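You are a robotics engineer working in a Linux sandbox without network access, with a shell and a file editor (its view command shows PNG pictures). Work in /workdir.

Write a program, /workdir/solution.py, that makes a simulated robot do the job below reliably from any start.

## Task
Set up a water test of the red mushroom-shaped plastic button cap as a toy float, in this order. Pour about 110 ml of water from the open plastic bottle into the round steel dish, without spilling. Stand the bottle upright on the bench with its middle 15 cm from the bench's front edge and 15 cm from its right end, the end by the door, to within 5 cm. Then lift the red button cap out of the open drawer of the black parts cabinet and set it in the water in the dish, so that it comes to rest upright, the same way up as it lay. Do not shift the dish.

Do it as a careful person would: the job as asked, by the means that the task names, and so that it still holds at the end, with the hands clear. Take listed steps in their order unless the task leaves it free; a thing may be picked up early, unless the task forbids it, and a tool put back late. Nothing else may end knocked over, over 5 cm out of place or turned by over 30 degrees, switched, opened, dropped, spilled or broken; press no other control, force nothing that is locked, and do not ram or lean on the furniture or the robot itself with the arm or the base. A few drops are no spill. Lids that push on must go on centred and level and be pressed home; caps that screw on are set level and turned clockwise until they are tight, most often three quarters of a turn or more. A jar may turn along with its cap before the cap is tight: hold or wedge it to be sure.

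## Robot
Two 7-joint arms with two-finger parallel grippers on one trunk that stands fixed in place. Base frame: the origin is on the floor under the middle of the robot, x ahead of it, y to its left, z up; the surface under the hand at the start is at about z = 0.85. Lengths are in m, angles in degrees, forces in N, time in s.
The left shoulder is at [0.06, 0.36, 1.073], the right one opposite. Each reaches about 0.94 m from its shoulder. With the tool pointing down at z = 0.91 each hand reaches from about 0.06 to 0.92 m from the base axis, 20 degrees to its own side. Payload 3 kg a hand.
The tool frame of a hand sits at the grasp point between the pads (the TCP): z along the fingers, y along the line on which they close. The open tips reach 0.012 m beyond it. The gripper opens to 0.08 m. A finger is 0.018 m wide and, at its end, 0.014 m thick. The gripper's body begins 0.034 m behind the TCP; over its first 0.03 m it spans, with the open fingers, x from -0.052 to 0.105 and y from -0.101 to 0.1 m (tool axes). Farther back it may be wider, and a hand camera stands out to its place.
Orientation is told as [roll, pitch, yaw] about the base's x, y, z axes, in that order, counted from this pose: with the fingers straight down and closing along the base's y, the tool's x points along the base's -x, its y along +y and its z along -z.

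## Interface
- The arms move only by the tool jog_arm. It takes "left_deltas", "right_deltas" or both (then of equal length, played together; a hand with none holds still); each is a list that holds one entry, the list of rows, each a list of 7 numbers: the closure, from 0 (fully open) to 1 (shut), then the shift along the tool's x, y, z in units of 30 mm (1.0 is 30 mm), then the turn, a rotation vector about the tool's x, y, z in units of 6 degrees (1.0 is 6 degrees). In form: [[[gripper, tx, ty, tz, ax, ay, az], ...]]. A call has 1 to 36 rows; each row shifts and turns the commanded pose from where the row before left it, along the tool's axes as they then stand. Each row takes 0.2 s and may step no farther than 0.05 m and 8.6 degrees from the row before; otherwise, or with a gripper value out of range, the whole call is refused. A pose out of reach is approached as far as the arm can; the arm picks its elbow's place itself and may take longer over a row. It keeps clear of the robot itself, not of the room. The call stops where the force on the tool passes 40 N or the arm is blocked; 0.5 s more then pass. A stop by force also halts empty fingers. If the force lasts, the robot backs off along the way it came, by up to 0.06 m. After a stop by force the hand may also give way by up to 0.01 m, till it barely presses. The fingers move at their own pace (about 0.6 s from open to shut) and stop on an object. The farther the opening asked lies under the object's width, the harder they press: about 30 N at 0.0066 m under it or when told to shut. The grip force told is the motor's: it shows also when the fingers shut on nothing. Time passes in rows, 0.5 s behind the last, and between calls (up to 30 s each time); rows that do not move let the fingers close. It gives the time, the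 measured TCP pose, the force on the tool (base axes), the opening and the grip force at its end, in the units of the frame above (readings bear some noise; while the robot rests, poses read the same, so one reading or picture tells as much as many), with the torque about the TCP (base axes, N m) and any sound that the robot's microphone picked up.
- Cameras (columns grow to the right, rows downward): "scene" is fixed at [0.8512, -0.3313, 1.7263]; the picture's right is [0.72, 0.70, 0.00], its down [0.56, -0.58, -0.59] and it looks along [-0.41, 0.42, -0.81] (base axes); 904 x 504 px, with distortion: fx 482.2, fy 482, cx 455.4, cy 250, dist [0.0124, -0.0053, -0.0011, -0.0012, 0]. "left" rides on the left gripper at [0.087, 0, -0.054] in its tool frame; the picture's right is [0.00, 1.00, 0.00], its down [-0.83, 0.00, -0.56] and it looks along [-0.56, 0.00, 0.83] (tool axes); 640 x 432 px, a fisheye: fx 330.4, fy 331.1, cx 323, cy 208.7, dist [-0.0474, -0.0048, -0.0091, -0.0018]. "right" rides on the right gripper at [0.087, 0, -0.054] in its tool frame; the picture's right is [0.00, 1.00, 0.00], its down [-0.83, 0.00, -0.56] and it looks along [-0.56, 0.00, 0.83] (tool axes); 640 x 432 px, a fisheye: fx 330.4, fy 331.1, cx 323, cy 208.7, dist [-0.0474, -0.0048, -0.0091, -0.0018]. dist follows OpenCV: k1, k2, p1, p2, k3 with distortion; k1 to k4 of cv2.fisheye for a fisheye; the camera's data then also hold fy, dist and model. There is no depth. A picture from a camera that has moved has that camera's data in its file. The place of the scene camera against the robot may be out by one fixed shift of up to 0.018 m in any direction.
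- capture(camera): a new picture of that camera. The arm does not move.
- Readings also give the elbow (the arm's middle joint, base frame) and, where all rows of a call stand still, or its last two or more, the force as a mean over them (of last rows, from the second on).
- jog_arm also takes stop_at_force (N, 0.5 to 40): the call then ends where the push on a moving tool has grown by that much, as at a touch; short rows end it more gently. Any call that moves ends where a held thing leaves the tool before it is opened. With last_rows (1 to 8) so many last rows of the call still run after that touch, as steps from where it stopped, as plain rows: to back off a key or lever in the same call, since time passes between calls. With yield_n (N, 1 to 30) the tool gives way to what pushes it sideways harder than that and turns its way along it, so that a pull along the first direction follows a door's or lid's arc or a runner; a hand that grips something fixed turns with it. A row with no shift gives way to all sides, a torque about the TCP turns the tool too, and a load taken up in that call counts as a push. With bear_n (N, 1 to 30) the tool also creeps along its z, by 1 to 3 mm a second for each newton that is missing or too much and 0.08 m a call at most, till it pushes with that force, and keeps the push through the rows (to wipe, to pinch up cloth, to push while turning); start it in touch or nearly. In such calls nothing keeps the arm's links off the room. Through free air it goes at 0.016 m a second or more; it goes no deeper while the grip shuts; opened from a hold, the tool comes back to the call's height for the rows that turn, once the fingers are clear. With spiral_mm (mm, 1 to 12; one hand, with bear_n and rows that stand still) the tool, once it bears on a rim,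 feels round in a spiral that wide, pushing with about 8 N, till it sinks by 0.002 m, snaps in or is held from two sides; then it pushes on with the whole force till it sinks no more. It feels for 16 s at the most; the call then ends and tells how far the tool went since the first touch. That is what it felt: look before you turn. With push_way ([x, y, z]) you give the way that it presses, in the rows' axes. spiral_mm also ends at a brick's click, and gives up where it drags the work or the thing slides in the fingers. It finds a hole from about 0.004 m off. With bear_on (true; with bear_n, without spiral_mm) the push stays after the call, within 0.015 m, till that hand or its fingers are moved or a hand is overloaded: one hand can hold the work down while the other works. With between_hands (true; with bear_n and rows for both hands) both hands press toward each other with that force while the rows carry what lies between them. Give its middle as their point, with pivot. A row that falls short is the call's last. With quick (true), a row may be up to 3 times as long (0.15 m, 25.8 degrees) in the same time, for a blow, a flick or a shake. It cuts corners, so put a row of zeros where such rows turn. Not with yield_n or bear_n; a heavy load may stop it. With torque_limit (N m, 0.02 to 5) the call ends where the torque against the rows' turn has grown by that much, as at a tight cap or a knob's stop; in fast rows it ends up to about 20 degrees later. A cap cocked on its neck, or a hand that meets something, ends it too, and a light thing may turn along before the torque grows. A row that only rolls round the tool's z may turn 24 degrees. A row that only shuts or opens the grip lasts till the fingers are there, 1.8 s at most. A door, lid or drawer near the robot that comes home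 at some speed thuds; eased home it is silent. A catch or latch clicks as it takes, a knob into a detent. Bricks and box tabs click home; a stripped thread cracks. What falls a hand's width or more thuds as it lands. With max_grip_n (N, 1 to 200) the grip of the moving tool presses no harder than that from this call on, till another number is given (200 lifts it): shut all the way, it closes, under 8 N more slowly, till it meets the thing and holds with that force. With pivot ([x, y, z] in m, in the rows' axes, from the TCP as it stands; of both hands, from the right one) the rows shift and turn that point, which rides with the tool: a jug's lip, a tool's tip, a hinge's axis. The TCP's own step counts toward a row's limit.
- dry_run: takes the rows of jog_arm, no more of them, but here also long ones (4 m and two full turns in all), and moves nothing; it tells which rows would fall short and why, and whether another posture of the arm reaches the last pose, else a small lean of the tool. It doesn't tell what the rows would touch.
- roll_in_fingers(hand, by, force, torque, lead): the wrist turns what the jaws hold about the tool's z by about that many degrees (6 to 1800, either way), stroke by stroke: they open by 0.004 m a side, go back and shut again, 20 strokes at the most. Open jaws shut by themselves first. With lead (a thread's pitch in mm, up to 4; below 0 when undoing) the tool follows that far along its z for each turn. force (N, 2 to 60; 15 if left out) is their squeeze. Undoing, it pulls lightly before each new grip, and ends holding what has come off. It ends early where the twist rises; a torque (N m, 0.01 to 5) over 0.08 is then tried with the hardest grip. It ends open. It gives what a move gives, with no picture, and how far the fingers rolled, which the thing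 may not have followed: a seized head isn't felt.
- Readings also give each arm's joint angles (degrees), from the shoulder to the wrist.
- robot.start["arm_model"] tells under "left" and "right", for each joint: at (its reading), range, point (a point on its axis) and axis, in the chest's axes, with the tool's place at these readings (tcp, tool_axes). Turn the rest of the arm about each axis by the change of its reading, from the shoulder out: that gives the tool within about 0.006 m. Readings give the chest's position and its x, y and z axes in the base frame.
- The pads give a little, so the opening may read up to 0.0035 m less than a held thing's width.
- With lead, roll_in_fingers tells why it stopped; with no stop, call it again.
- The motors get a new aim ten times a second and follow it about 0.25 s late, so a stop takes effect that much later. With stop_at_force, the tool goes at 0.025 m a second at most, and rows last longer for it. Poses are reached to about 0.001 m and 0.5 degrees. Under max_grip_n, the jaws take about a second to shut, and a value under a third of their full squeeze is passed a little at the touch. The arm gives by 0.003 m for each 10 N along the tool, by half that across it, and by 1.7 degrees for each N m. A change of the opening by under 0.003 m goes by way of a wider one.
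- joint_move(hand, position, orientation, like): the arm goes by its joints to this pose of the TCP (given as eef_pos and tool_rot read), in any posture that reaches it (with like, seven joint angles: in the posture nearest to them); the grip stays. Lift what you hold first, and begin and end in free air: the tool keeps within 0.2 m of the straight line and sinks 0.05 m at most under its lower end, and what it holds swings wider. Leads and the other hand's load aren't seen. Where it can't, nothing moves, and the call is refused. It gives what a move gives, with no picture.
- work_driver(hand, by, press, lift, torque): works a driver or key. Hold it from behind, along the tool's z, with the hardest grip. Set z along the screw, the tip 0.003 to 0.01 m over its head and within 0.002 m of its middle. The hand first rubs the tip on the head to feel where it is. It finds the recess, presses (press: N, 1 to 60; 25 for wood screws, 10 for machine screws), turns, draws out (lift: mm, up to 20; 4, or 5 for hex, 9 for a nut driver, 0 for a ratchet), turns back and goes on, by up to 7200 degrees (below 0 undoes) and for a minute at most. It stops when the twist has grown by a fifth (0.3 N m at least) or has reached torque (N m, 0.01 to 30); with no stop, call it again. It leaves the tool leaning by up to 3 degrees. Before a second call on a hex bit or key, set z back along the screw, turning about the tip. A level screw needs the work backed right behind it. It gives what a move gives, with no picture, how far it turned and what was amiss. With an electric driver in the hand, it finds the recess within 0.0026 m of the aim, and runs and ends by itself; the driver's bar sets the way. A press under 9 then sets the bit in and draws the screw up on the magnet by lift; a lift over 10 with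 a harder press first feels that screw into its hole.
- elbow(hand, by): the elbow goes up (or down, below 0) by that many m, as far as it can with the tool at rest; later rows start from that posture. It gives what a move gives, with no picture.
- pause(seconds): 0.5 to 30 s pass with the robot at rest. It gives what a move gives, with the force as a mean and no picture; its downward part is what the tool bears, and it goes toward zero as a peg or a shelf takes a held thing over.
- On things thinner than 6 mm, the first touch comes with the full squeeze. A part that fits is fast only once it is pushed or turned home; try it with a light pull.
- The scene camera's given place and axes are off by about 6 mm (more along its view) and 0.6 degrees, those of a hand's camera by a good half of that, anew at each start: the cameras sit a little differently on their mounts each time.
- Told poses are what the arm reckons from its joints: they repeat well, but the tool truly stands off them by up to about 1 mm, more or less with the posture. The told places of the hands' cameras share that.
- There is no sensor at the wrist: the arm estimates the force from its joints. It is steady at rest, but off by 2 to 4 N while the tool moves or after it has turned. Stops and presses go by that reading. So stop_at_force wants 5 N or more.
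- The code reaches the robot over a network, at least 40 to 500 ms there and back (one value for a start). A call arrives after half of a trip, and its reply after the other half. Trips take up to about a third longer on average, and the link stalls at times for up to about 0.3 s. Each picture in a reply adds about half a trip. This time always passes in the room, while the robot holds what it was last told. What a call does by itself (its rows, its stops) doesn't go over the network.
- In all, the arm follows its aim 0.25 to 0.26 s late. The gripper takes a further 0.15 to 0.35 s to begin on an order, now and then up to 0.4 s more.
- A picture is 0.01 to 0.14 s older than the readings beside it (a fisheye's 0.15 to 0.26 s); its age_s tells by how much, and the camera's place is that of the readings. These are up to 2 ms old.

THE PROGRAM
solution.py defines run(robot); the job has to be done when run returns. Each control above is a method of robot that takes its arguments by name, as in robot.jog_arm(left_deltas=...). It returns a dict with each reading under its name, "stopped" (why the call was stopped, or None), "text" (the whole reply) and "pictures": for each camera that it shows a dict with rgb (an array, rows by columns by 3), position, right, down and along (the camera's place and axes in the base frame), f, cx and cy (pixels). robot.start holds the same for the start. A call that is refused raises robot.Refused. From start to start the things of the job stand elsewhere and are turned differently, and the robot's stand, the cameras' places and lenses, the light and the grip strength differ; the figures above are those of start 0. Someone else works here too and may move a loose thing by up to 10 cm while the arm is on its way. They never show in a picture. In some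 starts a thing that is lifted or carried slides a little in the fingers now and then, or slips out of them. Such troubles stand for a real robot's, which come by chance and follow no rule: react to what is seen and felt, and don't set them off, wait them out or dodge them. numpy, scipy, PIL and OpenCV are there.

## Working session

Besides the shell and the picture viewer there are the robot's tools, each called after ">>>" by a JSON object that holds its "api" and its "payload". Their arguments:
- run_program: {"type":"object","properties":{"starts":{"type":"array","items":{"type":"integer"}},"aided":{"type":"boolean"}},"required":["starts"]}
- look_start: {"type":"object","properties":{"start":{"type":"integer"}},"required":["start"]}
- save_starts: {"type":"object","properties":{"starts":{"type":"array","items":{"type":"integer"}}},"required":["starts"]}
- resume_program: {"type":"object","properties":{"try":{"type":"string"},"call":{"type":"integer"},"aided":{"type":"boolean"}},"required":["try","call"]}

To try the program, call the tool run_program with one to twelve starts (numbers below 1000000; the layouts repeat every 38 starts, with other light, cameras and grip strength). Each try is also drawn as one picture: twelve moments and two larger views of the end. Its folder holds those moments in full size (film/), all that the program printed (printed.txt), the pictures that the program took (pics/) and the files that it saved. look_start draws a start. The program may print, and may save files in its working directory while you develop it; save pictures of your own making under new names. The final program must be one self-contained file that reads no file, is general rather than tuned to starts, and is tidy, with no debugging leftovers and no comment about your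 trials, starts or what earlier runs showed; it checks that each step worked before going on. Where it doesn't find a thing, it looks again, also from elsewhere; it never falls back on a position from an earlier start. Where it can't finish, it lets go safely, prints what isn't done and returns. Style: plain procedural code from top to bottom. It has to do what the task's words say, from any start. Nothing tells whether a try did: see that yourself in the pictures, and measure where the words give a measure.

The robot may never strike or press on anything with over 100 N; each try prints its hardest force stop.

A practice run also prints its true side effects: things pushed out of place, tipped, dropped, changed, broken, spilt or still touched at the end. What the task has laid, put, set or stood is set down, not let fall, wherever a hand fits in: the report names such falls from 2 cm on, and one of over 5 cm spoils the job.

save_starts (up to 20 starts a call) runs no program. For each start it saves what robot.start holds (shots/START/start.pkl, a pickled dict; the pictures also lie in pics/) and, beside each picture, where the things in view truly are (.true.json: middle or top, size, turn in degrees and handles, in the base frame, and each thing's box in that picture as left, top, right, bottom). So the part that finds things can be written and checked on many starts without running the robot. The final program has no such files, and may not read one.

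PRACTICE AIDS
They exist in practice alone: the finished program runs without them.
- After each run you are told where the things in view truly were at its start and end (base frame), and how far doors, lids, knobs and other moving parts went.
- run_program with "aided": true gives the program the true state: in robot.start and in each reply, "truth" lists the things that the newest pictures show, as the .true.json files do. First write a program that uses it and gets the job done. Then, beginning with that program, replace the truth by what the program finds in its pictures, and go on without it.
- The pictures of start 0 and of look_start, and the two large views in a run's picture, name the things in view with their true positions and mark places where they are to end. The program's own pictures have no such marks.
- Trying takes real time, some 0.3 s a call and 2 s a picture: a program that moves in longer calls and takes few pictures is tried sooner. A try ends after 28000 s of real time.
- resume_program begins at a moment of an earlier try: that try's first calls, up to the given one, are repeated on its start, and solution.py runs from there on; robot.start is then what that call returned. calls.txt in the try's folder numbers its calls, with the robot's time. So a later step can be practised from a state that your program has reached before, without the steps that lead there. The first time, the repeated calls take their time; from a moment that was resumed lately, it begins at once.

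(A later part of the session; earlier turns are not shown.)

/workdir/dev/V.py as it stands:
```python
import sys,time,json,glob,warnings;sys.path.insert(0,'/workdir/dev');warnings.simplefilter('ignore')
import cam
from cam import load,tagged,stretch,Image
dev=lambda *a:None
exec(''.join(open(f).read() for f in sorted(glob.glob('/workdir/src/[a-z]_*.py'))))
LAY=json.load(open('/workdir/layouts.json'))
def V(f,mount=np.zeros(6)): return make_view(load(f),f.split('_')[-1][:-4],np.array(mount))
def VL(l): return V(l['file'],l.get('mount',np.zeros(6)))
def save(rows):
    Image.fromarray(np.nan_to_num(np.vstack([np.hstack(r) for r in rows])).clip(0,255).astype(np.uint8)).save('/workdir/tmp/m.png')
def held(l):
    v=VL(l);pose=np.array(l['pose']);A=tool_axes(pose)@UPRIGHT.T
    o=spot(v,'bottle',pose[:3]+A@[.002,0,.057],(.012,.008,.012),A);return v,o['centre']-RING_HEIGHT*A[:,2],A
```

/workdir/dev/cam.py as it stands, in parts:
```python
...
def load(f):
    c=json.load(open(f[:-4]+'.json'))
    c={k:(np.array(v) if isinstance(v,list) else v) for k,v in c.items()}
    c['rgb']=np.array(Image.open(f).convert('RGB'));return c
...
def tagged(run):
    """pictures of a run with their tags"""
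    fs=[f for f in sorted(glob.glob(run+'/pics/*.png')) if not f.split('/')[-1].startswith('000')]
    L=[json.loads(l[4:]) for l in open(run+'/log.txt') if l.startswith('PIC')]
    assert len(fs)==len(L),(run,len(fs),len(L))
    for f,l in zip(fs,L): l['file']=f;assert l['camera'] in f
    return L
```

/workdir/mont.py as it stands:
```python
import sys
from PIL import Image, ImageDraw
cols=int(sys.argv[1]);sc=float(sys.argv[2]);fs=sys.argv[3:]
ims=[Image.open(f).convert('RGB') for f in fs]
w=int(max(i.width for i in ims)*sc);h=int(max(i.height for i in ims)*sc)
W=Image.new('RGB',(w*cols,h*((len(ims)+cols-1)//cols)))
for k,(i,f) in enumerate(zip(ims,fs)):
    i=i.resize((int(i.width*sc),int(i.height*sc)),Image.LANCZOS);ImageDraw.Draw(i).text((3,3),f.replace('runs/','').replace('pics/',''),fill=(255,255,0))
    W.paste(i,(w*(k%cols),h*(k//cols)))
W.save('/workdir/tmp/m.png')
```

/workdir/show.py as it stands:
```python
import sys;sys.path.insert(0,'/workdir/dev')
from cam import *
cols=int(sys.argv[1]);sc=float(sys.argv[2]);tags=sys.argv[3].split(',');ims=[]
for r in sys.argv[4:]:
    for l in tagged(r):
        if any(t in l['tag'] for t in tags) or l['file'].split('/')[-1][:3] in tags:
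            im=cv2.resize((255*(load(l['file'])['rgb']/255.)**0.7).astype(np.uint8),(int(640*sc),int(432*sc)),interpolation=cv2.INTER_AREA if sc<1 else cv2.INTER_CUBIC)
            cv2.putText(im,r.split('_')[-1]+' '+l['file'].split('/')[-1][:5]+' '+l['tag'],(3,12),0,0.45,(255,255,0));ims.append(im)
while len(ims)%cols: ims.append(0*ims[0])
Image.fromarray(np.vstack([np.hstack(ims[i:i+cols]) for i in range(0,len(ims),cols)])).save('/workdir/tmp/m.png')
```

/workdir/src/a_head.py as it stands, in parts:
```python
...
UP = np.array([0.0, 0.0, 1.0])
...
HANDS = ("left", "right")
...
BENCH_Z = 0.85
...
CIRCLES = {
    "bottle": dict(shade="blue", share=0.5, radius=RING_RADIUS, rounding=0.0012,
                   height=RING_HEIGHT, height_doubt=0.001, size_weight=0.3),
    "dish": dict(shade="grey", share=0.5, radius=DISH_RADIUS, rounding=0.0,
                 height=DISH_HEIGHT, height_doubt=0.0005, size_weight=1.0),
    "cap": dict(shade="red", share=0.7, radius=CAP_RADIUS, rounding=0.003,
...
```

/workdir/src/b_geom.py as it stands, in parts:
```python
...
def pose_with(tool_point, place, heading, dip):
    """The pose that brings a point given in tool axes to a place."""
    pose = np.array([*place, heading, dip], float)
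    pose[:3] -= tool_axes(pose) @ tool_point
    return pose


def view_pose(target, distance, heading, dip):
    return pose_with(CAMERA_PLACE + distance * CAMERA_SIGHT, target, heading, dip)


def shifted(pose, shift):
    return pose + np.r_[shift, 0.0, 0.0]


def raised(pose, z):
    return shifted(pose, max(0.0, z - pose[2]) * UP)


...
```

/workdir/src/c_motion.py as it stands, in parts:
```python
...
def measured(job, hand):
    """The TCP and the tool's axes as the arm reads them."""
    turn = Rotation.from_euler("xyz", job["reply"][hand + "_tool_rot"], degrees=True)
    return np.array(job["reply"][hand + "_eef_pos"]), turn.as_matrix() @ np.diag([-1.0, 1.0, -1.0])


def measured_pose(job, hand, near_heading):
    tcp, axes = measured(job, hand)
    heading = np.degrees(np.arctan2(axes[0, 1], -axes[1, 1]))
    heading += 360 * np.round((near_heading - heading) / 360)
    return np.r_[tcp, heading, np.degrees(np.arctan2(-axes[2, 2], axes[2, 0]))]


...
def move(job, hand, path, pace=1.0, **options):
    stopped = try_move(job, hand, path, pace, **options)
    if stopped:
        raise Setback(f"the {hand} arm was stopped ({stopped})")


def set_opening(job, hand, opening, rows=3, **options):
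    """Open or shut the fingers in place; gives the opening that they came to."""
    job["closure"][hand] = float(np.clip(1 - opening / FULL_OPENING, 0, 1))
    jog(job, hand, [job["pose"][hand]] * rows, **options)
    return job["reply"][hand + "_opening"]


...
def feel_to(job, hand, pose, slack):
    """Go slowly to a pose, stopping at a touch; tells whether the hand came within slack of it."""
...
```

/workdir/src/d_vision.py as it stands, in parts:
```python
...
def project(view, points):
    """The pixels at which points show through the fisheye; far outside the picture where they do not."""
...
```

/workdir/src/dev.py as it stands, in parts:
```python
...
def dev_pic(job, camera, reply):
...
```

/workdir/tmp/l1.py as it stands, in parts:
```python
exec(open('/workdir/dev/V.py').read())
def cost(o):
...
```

```bash
cd /workdir && ./lg runs/010_start68 | sed -n '/look<put_bottle/,$p' | cut -c1-190 | head -64; python3 show.py 3 0.7 take_cap runs/010_start68; python3 -c "
from PIL import Image
im=Image.open('/workdir/tmp/m.png');im.crop((0,0,im.width,604)).save('/workdir/tmp/m.png')"
```

```text
PIC18 r look<put_bottle {b: [-5,-1,0],d: [-1,1,-1],c: [-8,0,0]}
 spot bottle 1.0 ((1.0),([0.4803,-0.2211,0.9872]))
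 look bottle [0.4788 -0.2199 0.991 ] off 0.0028 mount [3.4 1.8 -6.3 0.6 -0.2 -0.4]
 jog r 171.1 26 [0.451 -0.22 1.159 0.052 80. ] err [1. -0.3 -0.7 0.1 -0. ] q [52 -36 -25 138 -21 67 -143] F [-1.7,-1.2,0.4] o 0.0796 0.1 
 jog r 172.3 1 [0.451 -0.22 1.159 0.052 80. ] err [0. 0. 0. 0. 0.] q [42 -34 -18 139 -15 65 -148] F [-1.3,0.0,-0.7] o 0.0796 0.0 [right hand out of reach,approached as far as the arm can: ro
 jog r 173.6 3 [0.451 -0.22 1.16 -0.018 79.9 ] err [-0.1 -0.1 0.3 -0.1 -0.1] q [42 -34 -18 139 -16 65 -148] F [-0.3,-0.7,0.1] o 0.0557 0.1 
 plan right 1.0 0 [0.843 -0.029 1.085 -0. 45. ]
 jog r 177.7 16 [0.842 -0.03 1.084 -0.07 45.2 ] err [-0.1 -0.4 -1.3 -0.1 0.2] q [37 41 -18 74 -17 26 -140] F [0.3,0.2,-0.1] o 0.0557 0.1 
PIC19 r look<find {b: [-2,0,0],d: [-1,1,-1],c: [-8,0,0]}
 spot cap 1.0 ((0.97),([0.9207,-0.0295,0.932 ]))
 look cap [0.9255 -0.0293 0.9107] off 0.0064 mount [3.4 1.8 -6.3 0.6 -0.2 -0.4]
 plan right 0.31 0 [0.922 -0.03 0.916 10. 42. ]
 jog r 181.1 7 [0.888 -0.164 0.981 9.748 42.1 ] err [-0. -0.1 0.2 -0.3 0.1] q [14 47 -2 82 -12 4 -165] F [-1.1,-0.8,0.3] o 0.0557 0.0 
 jog r 182.1 2 [0.888 -0.164 0.981 10.276 41.7 ] err [-0. -0.1 0.2 0.3 -0.3] q [14 47 -2 82 -13 4 -165] F [-0.7,-1.3,0.3] o 0.0557 0.0 
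PIC20 r look<take_cap {b: [-2,0,0],d: [-1,1,-1],c: [-2,0,1]}
 spot cap 1.0 ((0.9),([0.9221,-0.0404,0.923 ]))
 look cap [0.9252 -0.0295 0.9082] off 0.0023 mount [2.9 0.8 -6.1 0.3 -0. -0.1]
 jog r 185.1 9 [0.898 -0.034 0.971 10.226 42. ] err [0.3 0.4 -0.1 0.2 -0. ] q [26 59 -9 60 -14 14 -153] F [0.8,-0.2,1.3] o 0.0557 0.0 
PIC21 r look<take_cap {b: [-2,0,0],d: [0,0,-1],c: [-2,0,-2]}
 spot cap 1.0 ((0.97),([0.9247,-0.0298,0.9157]))
 look cap [0.9252 -0.0296 0.9083] off 0.0001 mount [2.9 0.8 -6.1 0.3 -0. -0.1]
 jog r 187.2 5 [0.917 -0.032 0.938 9.726 42.1 ] err [-0.6 -1.1 -0.3 -0.3 0.1] q [24 69 -8 46 -13 18 -154] F [0.3,-0.7,0.4] o 0.0557 0.0 
 jog r 189.0 4 [0.922 -0.029 0.917 10.325 41.7 ] err [-0. 1.3 3.3 0.3 -0.3] q [24 77 -6 36 -13 21 -156] F [-1.2,1.4,5.4] o 0.0555 0.1 
 jog r 190.1 2 [0.922 -0.029 0.917 9.88 41.998] err [0.3 1.3 2.9 -0.1 -0. ] q [24 78 -7 34 -13 22 -155] F [-0.2,1.8,6.9] o 0.0553 0.0 
SETBACK the hand met something on its way to the cap
 jog r 191.7 5 [0.922 -0.03 0.912 9.97 42.199] err [-0.6 -1. -4.3 0.1 0.2] q [23 77 -6 36 -12 21 -155] F [0.6,1.7,3.5] o 0.05 0.1 
 jog r 196.4 20 [0.883 -0.038 1.098 9.867 42.196] err [1.3 -2.2 -2. -0. 0.2] q [26 46 -7 64 -12 23 -157] F [-0.9,-0.6,-1.0] o 0.0502 0.1 
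 jog r 197.7 3 [0.883 -0.038 1.098 9.826 42.2 ] err [0. 0.1 0. -0. 0. ] q [26 46 -7 64 -12 24 -157] F [-0.6,-0.6,-0.5] o 0.08 0.0 
 jog r 202.5 21 [0.449 -0.218 1.16 -0.1 79.7 ] err [-0.6 1.9 -0.2 -0.1 -0.3] q [33 -33 -9 139 -10 64 -152] F [-1.4,-2.0,-1.1] o 0.08 0.1 
 jog r 203.5 1 [0.449 -0.218 1.16 -0.1 79.7 ] err [0. 0. 0. 0. 0.] q [33 -32 -9 139 -10 64 -152] F [-1.6,-2.1,-1.1] o 0.08 0.1 [right hand out of reach,approached as far as the arm can: row 
 jog r 205.2 3 [0.449 -0.218 1.16 -0.1 79.7 ] err [0. 0.1 0. 0. 0. ] q [33 -32 -9 139 -10 64 -152] F [-1.3,-1.9,-1.2] o 0.056 0.1 
 plan right 1.0 0 [0.849 -0.03 1.083 -0. 45. ]
 jog r 209.4 16 [0.849 -0.031 1.081 -0.1 45.4 ] err [0.2 -1.2 -2.2 -0.1 0.4] q [31 42 -10 72 -24 28 -137] F [-0.8,-1.2,-1.7] o 0.056 0.2 
PIC22 r look<find {b: [-2,0,0],d: [0,0,-1],c: [1,-1,-2]}
 spot cap 1.0 ((0.99),([0.9186,-0.0294,0.9301]))
 look cap [0.9245 -0.0295 0.9082] off 0.0024 mount [2.7 2.1 -6.5 0.6 0. -0.2]
 plan right 0.35 0 [0.921 -0.03 0.914 10. 42. ]
 jog r 212.8 7 [0.887 -0.164 0.98 10.001 41.599] err [0.4 0.7 1.1 0. -0.4] q [11 47 0 81 -22 4 -157] F [-1.8,0.5,-1.3] o 0.056 0.0 
 jog r 213.8 2 [0.887 -0.164 0.979 9.874 42. ] err [-0.1 -0.1 0.4 -0.1 -0. ] q [11 47 1 81 -22 4 -157] F [-1.1,0.8,-1.1] o 0.056 0.0 
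PIC23 r look<take_cap {b: [-2,0,0],d: [0,1,-1],c: [0,0,-2]}
 spot cap 1.0 ((0.91),([0.9197,-0.0405,0.9224]))
 look cap [0.9241 -0.0295 0.9081] off 0.003 mount [2.4 2. -6.3 0.5 0.1 0.2]
 jog r 216.8 9 [0.896 -0.034 0.968 9.874 42. ] err [-0.3 -0. -1. -0.1 -0. ] q [23 59 -4 60 -23 15 -148] F [0.7,-0.8,-1.1] o 0.056 0.0 
PIC24 r look<take_cap {b: [-2,1,0],d: [0,0,-1],c: [0,0,-2]}
 spot cap 1.0 ((0.94),([0.9214,-0.0297,0.9147]))
 look cap [0.9239 -0.0295 0.9081] off 0.0022 mount [2.6 0.3 -6. 0.2 0. -0. ]
 jog r 218.7 4 [0.916 -0.032 0.94 10.3 42.3 ] err [-0.2 -1.4 1. 0.3 0.3] q [21 69 -2 46 -21 19 -152] F [-1.2,-0.1,-1.1] o 0.056 0.2 
 jog r 220.9 4 [0.92 -0.029 0.917 10.203 42.099] err [-0.8 1. 3.7 0.2 0.1] q [21 75 -1 38 -21 21 -152] F [0.4,1.2,0.3] o 0.0557 0.1 @ 4 (right hand): FORCE
 jog r 221.9 2 [0.92 -0.03 0.918 9.801 41.699] err [-0.6 0.5 4.1 -0.2 -0.3] q [22 75 -2 38 -21 20 -151] F [0.6,2.1,4.7] o 0.0557 0.0 
SETBACK the hand met something on its way to the cap
 jog r 223.6 5 [0.921 -0.031 0.914 9.772 41.999] err [0.4 -1. -4. -0. 0.3] q [21 76 -2 38 -21 20 -151] F [-0.4,1.5,0.3] o 0.0492 0.1 
 jog r 228.3 20 [0.88 -0.037 1.099 9.747 41.798] err [0.2 -0.6 -0.6 -0.1 0.1] q [20 45 2 65 -24 24 -151] F [0.0,0.1,0.9] o 0.0496 0.1 
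 jog r 229.5 3 [0.88 -0.037 1.1 9.7 41.4 ] err [-0.1 0.2 0.1 -0. -0.4] q [21 45 1 65 -24 23 -150] F [-0.6,0.0,0.6] o 0.0794 0.0 
 jog r 234.4 21 [0.45 -0.22 1.161 0.048 80. ] err [0.3 -0.2 1.2 0. -0. ] q [20 -32 1 139 -4 64 -158] F [-0.7,0.0,1.7] o 0.0794 0.1 
 jog r 235.4 1 [0.45 -0.22 1.161 0.048 80. ] err [0. 0. 0. 0. 0.] q [20 -32 1 139 -4 64 -158] F [-0.7,-0.1,1.7] o 0.0794 0.1 [right hand out of reach,approached as far as the arm can: row 1]
 jog r 236.7 3 [0.45 -0.22 1.161 0.048 80. ] err [0.1 0. 0. 0. 0. ] q [20 -32 1 139 -4 64 -158] F [-0.7,-0.3,2.0] o 0.0555 0.1 
 plan right 1.0 0 [0.847 -0.03 1.083 -0. 45. ]
 jog r 240.8 16 [0.848 -0.029 1.083 -0.119 45.399] err [0.1 0.5 -0.3 -0.1 0.4] q [24 41 0 71 -34 30 -132] F [0.2,0.3,0.0] o 0.0555 0.2 
PIC25 r look<find {b: [-2,1,0],d: [0,0,-1],c: [0,0,-2]}
 spot cap 1.0 ((0.97),([0.9179,-0.0297,0.9315]))
 look cap [0.9236 -0.0295 0.9081] off 0.0013 mount [2.6 1. -6.2 0.3 0.1 -0. ]
 plan right 0.37 0 [0.921 -0.03 0.914 10. 42. ]
 jog r 244.5 7 [0.886 -0.164 0.979 10. 41.8 ] err [0.1 0. 0.4 -0. -0.2] q [6 47 7 80 -36 6 -148] F [1.6,1.7,0.8] o 0.0555 0.1 
 jog r 245.6 2 [0.886 -0.164 0.98 9.925 41.8 ] err [-0. 0. 1.2 -0.1 -0.2] q [6 47 7 80 -36 6 -148] F [1.3,1.5,1.3] o 0.0555 0.0 
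```

View /workdir/tmp/m.png

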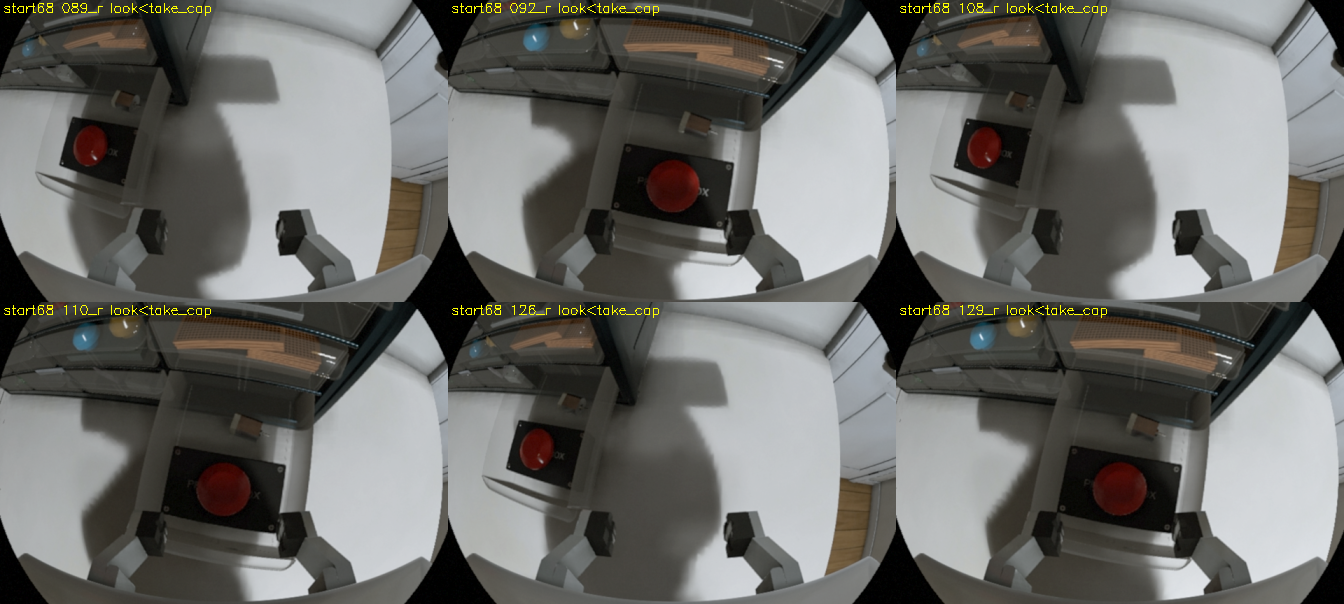

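```bash
cd /workdir && tail -12 runs/008_start14/log.txt | cut -c1-420; cat runs/008_start14/printed.txt | tail; python3 - <<'E'
import json,numpy as np
L=json.load(open('/workdir/layouts.json'))
print(type(L)); k=list(L)[0] if isinstance(L,dict) else 0
print(json.dumps(L[k])[:1500])
E
tail -22 runs/009_start14/calls.txt | cut -c1-150
```

```text
cap plan 0.7954395854080994 [] [array([  0.7324,   0.0628,   1.1154, -23.8536,  46.    ]), array([  0.801 ,   0.0325,   0.9654, -23.8536,  46.    ]), array([  0.8239,   0.0224,   0.9154, -23.8536,  46.    ]), array([  0.801 ,   0.0325,   0.9654, -23.8536,  46.    ])]
  jog l 110.6 24 [ 0.561  0.08   1.118 92.927 30.4  ] err [ 0.3 -0.1  0.1 -0.1 -0.3] q [ 21  34  34  76 -53 125 -40] F [-2.6, -2.8, -4.3] o 0.0581 0.0  
  jog l 116.2 24 [  0.732   0.062   1.115 -23.778  45.999] err [-0.1 -0.3 -0.7  0.1 -0. ] q [ -25   26   52  105  -49   19 -146] F [-3.5, 0.5, -7.2] o 0.0581 0.1  
PIC {"camera": "left", "tag": "caphigh", "pose": [0.7323, 0.0625, 1.1147, -23.77786568408897, 45.999302287617915], "truth": {"bottle": [0.38, -0.171, 0.929, 0], "dish": [0.318, 0.057, 0.867, 0], "cap": [0.827, 0.021, 0.907, 0]}}
  jog l 118.8 7 [  0.801   0.032   0.966 -23.778  45.999] err [-0.3 -0.7  0.1  0.1 -0. ] q [  -5   48   33   86  -66   14 -135] F [-2.7, -2.1, -7.0] o 0.0581 0.0  
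PIC {"camera": "left", "tag": "cappre", "pose": [0.8007, 0.0318, 0.9655, -23.77786568408897, 45.999302287617915], "truth": {"bottle": [0.38, -0.171, 0.929, 0], "dish": [0.318, 0.057, 0.867, 0], "cap": [0.827, 0.021, 0.907, 0]}}
  jog l 122.4 8 [  0.822   0.023   0.92  -23.723  46.199] err [-1.6  0.8  4.7  0.1  0.2] q [  -1   56   30   78  -67   14 -136] F [-1.2, -0.8, 1.3] o 0.0577 0.1 stopped in row 8 (left hand): the force on the tool changed by as much as was asked; the commanded pose now lies on the row's line, as far along as the tool got ["stopped in row 8 (left hand): the force on the tool changed by as much as was asked; the command
  jog l 124.7 8 [  0.822   0.024   0.92  -24.139  46.1  ] err [-0.3  0.8 -0.2 -0.4 -0.1] q [  -2   56   30   78  -67   13 -136] F [-3.4, 1.0, -0.2] o 0.0366 11.2  
PIC {"camera": "left", "tag": "capgrip", "pose": [0.822, 0.024, 0.9199, -24.138680658096423, 46.099825595345585], "truth": {"bottle": [0.38, -0.171, 0.929, 0], "dish": [0.318, 0.057, 0.867, 0], "cap": [0.827, 0.022, 0.907, 0]}}
  jog l 129.8 20 [  0.732   0.062   1.115 -23.669  46.1  ] err [-0.6 -0.4 -0.6  0.2  0.1] q [ -24   25   51  106  -48   18 -147] F [-0.8, -0.3, -2.1] o 0.0366 11.5  
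PIC {"camera": "left", "tag": "capheld", "pose": [0.7318, 0.0624, 1.1148, -23.669340219382686, 46.09995639890664], "truth": {"bottle": [0.38, -0.171, 0.929, 0], "dish": [0.318, 0.057, 0.867, 0], "cap": [0.737, 0.061, 1.103, 0]}}
  jog l 132.5 22 [ 0.602  0.059  1.112 -0.924 45.098] err [283.1   0.7 173.1 -50.9  -0.9] q [ -17   -2   45  126  -53   22 -108] F [-2.0, 1.8, 0.5] o 0.0189 0.0 stopped in row 7 (left hand): the held thing left the tool; the commanded pose is now the measured one ['heard: thud', 'stopped in row 7 (left hand): the held thing left the tool; the commanded pose is now the measured one']
  File "<frozen runpy>", line 203, in _run_module_as_main
  File "<frozen runpy>", line 88, in _run_code
  File "solution.py", line 471, in run
    move(job, hand, d + p[:2])
    ~~~~^^^^^^^^^^^^^^^^^^^^^^
  File "solution.py", line 302, in move
    raise Unfinished(f"the {hand} arm was stopped ({stopped})")
<run_path>.Unfinished: the left arm was stopped (stopped in row 7 (left hand): the held thing left the tool; the commanded pose is now the measured one)
<class 'dict'>
{"bottle": [0.744, -0.124], "dish": [0.377, 0.228], "cap": [0.877, 0.021]}
82 225.4 s jog_arm
83 225.6 s capture
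84 228.4 s jog_arm
85 229.5 s jog_arm
86 229.7 s capture
87 232.7 s jog_arm
88 232.9 s capture
89 235.0 s jog_arm
90 236.6 s jog_arm
91 238.0 s jog_arm
92 240.3 s jog_arm
93 240.6 s capture
94 243.9 s jog_arm
95 251.6 s jog_arm
96 251.8 s capture
97 254.5 s jog_arm
98 256.6 s jog_arm
99 258.3 s jog_arm
100 262.8 s jog_arm
101 266.6 s pause
102 266.8 s capture
103 268.9 s jog_arm
```

```bash
cd /workdir && cat > tmp/x1.py <<'E'


def run(robot):
    job = dict(robot=robot, reply=robot.start, hand="left", held=None, drawer=None, surveys=0,
               at={}, places=[], calibrated=set(), missed={thing: [] for thing in CIRCLES},
               closure=dict(left=1.0, right=0.0), mount=dict.fromkeys(HANDS, np.zeros(6)))
    job["pose"] = {hand: measured_pose(job, hand, 0 if hand == "left" else -180) for hand in HANDS}
    hand = "left"
    def truth():
        r = robot.capture(camera=hand)
        dev_pic(job, hand, r)
        return [t for t in r["truth"] if t["name"] == "mushroom button cap"][0]
    for h, moving in ((0.06, 0), (0.06, 1), (0.09, 0), (0.09, 1), (0.11, 0), (0.11, 1), (0.115, 1), (0.15, 1), (0.2, 1), (0.25, 1)):
        a = np.array([0.62, 0.15, BENCH_Z + h, 0, 50.])
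        move(job, hand, [raised(job["pose"][hand], a[2]), raised(a, job["pose"][hand][2]), a], 0.6)
        if moving:
            tcp, axes = measured(job, hand)
            rows = [[1.0 if i < 3 else 0.45, *(np.array([-0.015, 0.005, 0]) @ axes / 0.03).tolist(), 0, 0, 0] for i in range(8)]
            job["reply"] = robot.jog_arm(left_deltas=[rows])
            job["pose"][hand] = measured_pose(job, hand, 0)
        set_opening(job, hand, 0.047)
        move(job, hand, [raised(job["pose"][hand], 1.0), view_pose(np.array([0.57, 0.16, 0.86]), 0.28, 0, 50)])
        t = truth()
        print(h, moving, t)
        if t["tilt"] > 5:
            for hd, dp in ((0, 50), (60, 30), (150, 30)):
                move(job, hand, [view_pose(np.array(t["centre"]), 0.22, hd, dp)])
                truth()
            break
        g = pose_with([-0.002, 0, 0.003], np.array(t["centre"]) + 0.003 * UP, 0, 50)
        move(job, hand, [shifted(g, 0.03 * UP)])
        print(feel_to(job, hand, g, 0.003), job["pose"][hand])
        print(set_opening(job, hand, 0.0, rows=8, max_grip_n=25))
E
./mk tmp/x1.py
```

```text
1013 solution.py
```

>>> {"api": "resume_program", "payload": {"try": "009_start14", "call": 94, "aided": true}}

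```text
start 14: the program crashed; ended at 293 s after 24 calls; force stops 0; side effects: button red tipped; button red was dropped, not set down; mushroom button cap was let fall 8 cm into its place; picture: runs/011_start14/film.png
truly, at the start (base frame, m): distilled water bottle middle [0.401, -0.232, 0.929], turned 98.0 degrees; parts dish middle [0.318, 0.057, 0.867], turned 137.0 degrees; mushroom button cap middle [0.827, 0.021, 0.907], turned -90.0 degrees; breadboard middle [0.919, 0.17, 1.068], turned -90.0 degrees; thick tied wire coil middle [0.921, 0.048, 1.069], turned -60.0 degrees; angle bracket middle [0.929, 0.109, 1.063], turned -108.0 degrees; relay middle [0.91, -0.02, 1.11], turned -90.0 degrees; bolts drawer middle [0.969, 0.111, 1.157], slid to 0.0 (shut 0.0, open 0.118); battery box middle [0.924, 0.029, 1.013], turned -91.0 degrees; fifth-lowest-row sixth-from-left drawer middle [0.969, 0.111, 1.112], slid to 0.0 (shut 0.0, open 0.118); wide printed plate middle [0.933, 0.14, 1.0], turned -90.0 degrees; nuts drawer middle [0.969, 0.051, 1.157], slid to 0.0 (shut 0.0, open 0.118); project box middle [0.827, 0.021, 0.886], turned -90.0 degrees; short socket strip middle [0.938, 0.143, 1.005], turned -104.0 degrees; fifth-lowest-row fifth-from-left drawer middle [0.969, 0.17, 1.112], slid to 0.0 (shut 0.0, open 0.118); fifth-lowest-row seventh-from-left drawer middle [0.969, 0.051, 1.112], slid to 0.0 (shut 0.0, open 0.118)
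truly, at the end (base frame, m): distilled water bottle middle [0.377, -0.171, 0.929], turned 15.0 degrees; parts dish middle [0.318, 0.057, 0.867], turned 137.0 degrees; bench front strip top [0.36, 0.65, 0.85], turned -90.0 degrees; mushroom button cap middle [0.644, 0.202, 0.859], turned 42.0 degrees; project box middle [0.827, 0.021, 0.886], turned -90.0 degrees; bottom-row far-right drawer middle [0.853, 0.021, 0.889], slid to 0.115 (shut 0.0, open 0.118); control knob middle [0.917, 0.154, 0.956], turned -76.0 degrees; narrow printed plate middle [0.927, 0.14, 0.939], turned -90.0 degrees; angle bracket middle [0.925, 0.16, 0.893], turned -108.0 degrees; control knob middle [0.93, 0.118, 0.956], turned -90.0 degrees; small motor middle [0.884, 0.007, 0.881], turned -10.0 degrees; wide printed plate middle [0.933, 0.14, 1.0], turned -90.0 degrees; link box middle [0.926, 0.121, 0.882], turned -95.0 degrees; short socket strip middle [0.938, 0.143, 1.005], turned -104.0 degrees; breadboard middle [0.919, 0.17, 1.068], turned -90.0 degrees; angle bracket middle [0.929, 0.109, 1.063], turned -108.0 degrees
truly, parts that move: bolts drawer slides from 0 (shut) to 118 (open) mm: 0 at the start, 0 to 0 on the way, 0 at the end; fifth-lowest-row sixth-from-left drawer slides from 0 (shut) to 118 (open) mm: 0 at the start, 0 to 0 on the way, 0 at the end; nuts drawer slides from 0 (shut) to 118 (open) mm: 0 at the start, 0 to 0 on the way, 0 at the end; fifth-lowest-row fifth-from-left drawer slides from 0 (shut) to 118 (open) mm: 0 at the start, 0 to 0 on the way, 0 at the end; fifth-lowest-row seventh-from-left drawer slides from 0 (shut) to 118 (open) mm: 0 at the start, 0 to 0 on the way, 0 at the end; caps drawer slides from 0 (shut) to 118 (open) mm: 0 at the start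, 0 to 0 on the way, 0 at the end; gears drawer slides from 0 (shut) to 118 (open) mm: 0 at the start, 0 to 0 on the way, 0 at the end; fifth-lowest-row fourth-from-left drawer slides from 0 (shut) to 118 (open) mm: 0 at the start, 0 to 0 on the way, 0 at the end
0.06 0 {'name': 'mushroom button cap', 'centre': [0.6, 0.151, 0.859], 'size': [0.038, 0.038, 0.019], 'yaw': -94.0, 'tilt': 0, 'foot_top_z': [0.85, 0.869]}
True [ 0.5995  0.1515  0.8653 -0.0644 49.9   ]
0.0366
0.06 1 {'name': 'mushroom button cap', 'centre': [0.536, 0.151, 0.859], 'size': [0.038, 0.038, 0.019], 'yaw': -91.0, 'tilt': 0, 'foot_top_z': [0.85, 0.869]}
True [ 0.5352  0.151   0.8654  0.0072 49.9996]
0.037
0.09 0 {'name': 'mushroom button cap', 'centre': [0.644, 0.202, 0.859], 'size': [0.038, 0.038, 0.019], 'yaw': 42.0, 'tilt': 180, 'foot_top_z': [0.85, 0.869]}
Traceback (most recent call last):
  File "solution.py", line 1007, in run
    move(job, hand, [view_pose(np.array(t["centre"]), 0.22, hd, dp)])
    ~~~~^^^^^^^^^^^^^^^^^^^^^^^^^^^^^^^^^^^^^^^^^^^^^^^^^^^^^^^^^^^^^
  File "solution.py", line 348, in move
    raise Setback(f"the {hand} arm was stopped ({stopped})")
<run_path>.Setback: the left arm was stopped (the arm fell short)
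```

```bash
cd /workdir && ls runs/011_start14/pics | grep png; python3 mont.py 3 0.75 $(ls runs/011_start14/pics/*left.png | tail -6)
```

```text
127_left.png
136_left.png
144_left.png
146_left.png
148_left.png
```

View /workdir/tmp/m.png

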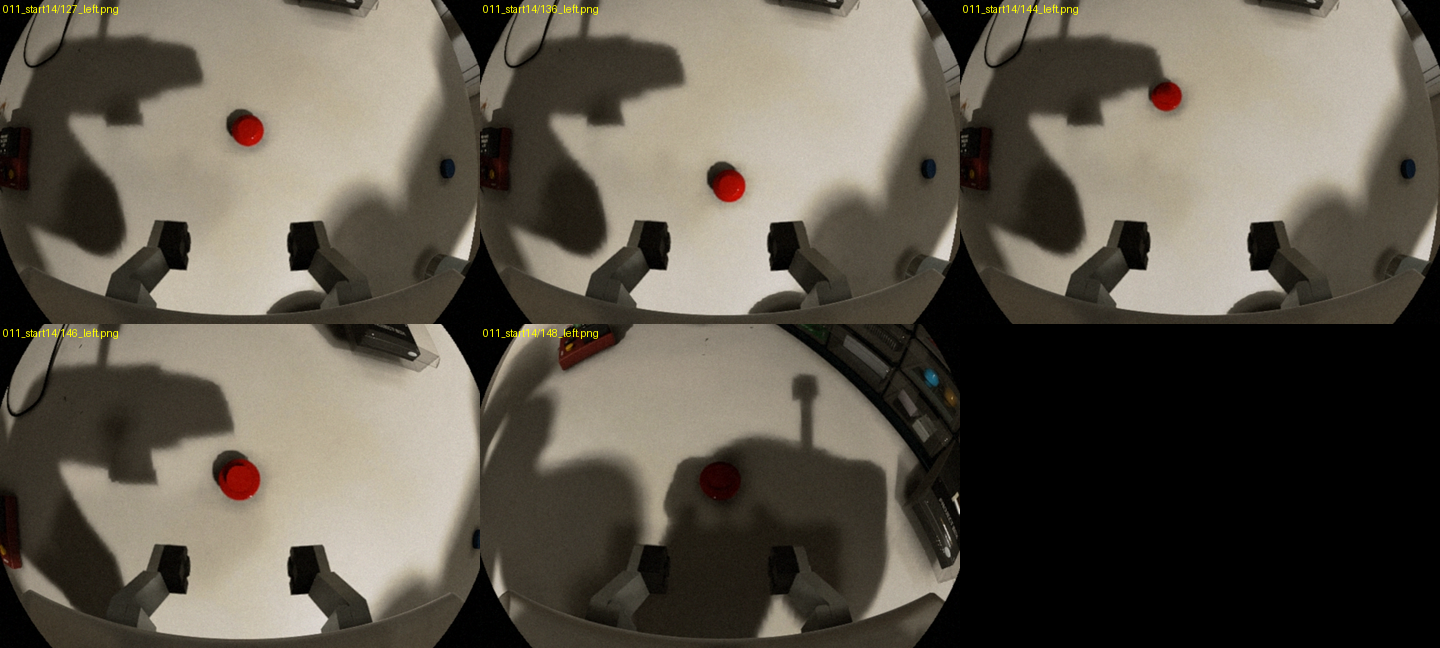

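```bash
cd /workdir && cat > tmp/c1.py <<'E'
exec(open('/workdir/dev/V.py').read())
ims=[]
L=[l for r in sys.argv[1:] for l in tagged(r) if 'cap' in l['truth'] and ('011' in r or 'cap' in l['tag'])]
for l in L:
    v=VL(l);c=np.array(l['truth']['cap'][:3]);p=project(v,c);d=np.linalg.norm(c-v['place']);s=0.033/d*330
    M=np.array([[2*s/240,0,p[0]-s],[0,2*s/240,p[1]-s]])
    im=cv2.warpAffine((255*(load(l['file'])['rgb']/255.)**0.7).astype(np.uint8),M,(240,240),flags=cv2.INTER_CUBIC|cv2.WARP_INVERSE_MAP)
    cv2.putText(im,'%s el %.0f d %.2f t%d'%(l['file'].split('/')[-1][:3],np.degrees(np.arcsin((v['place'][2]-c[2])/d)),d,l['truth']['cap'][3]),(3,12),0,0.45,(255,255,0));ims.append(im)
while len(ims)%6: ims.append(0*ims[0])
save([ims[i:i+6] for i in range(0,len(ims),6)])
E
python3 tmp/c1.py runs/011_start14 runs/009_start14
```

```text
(no output)
```

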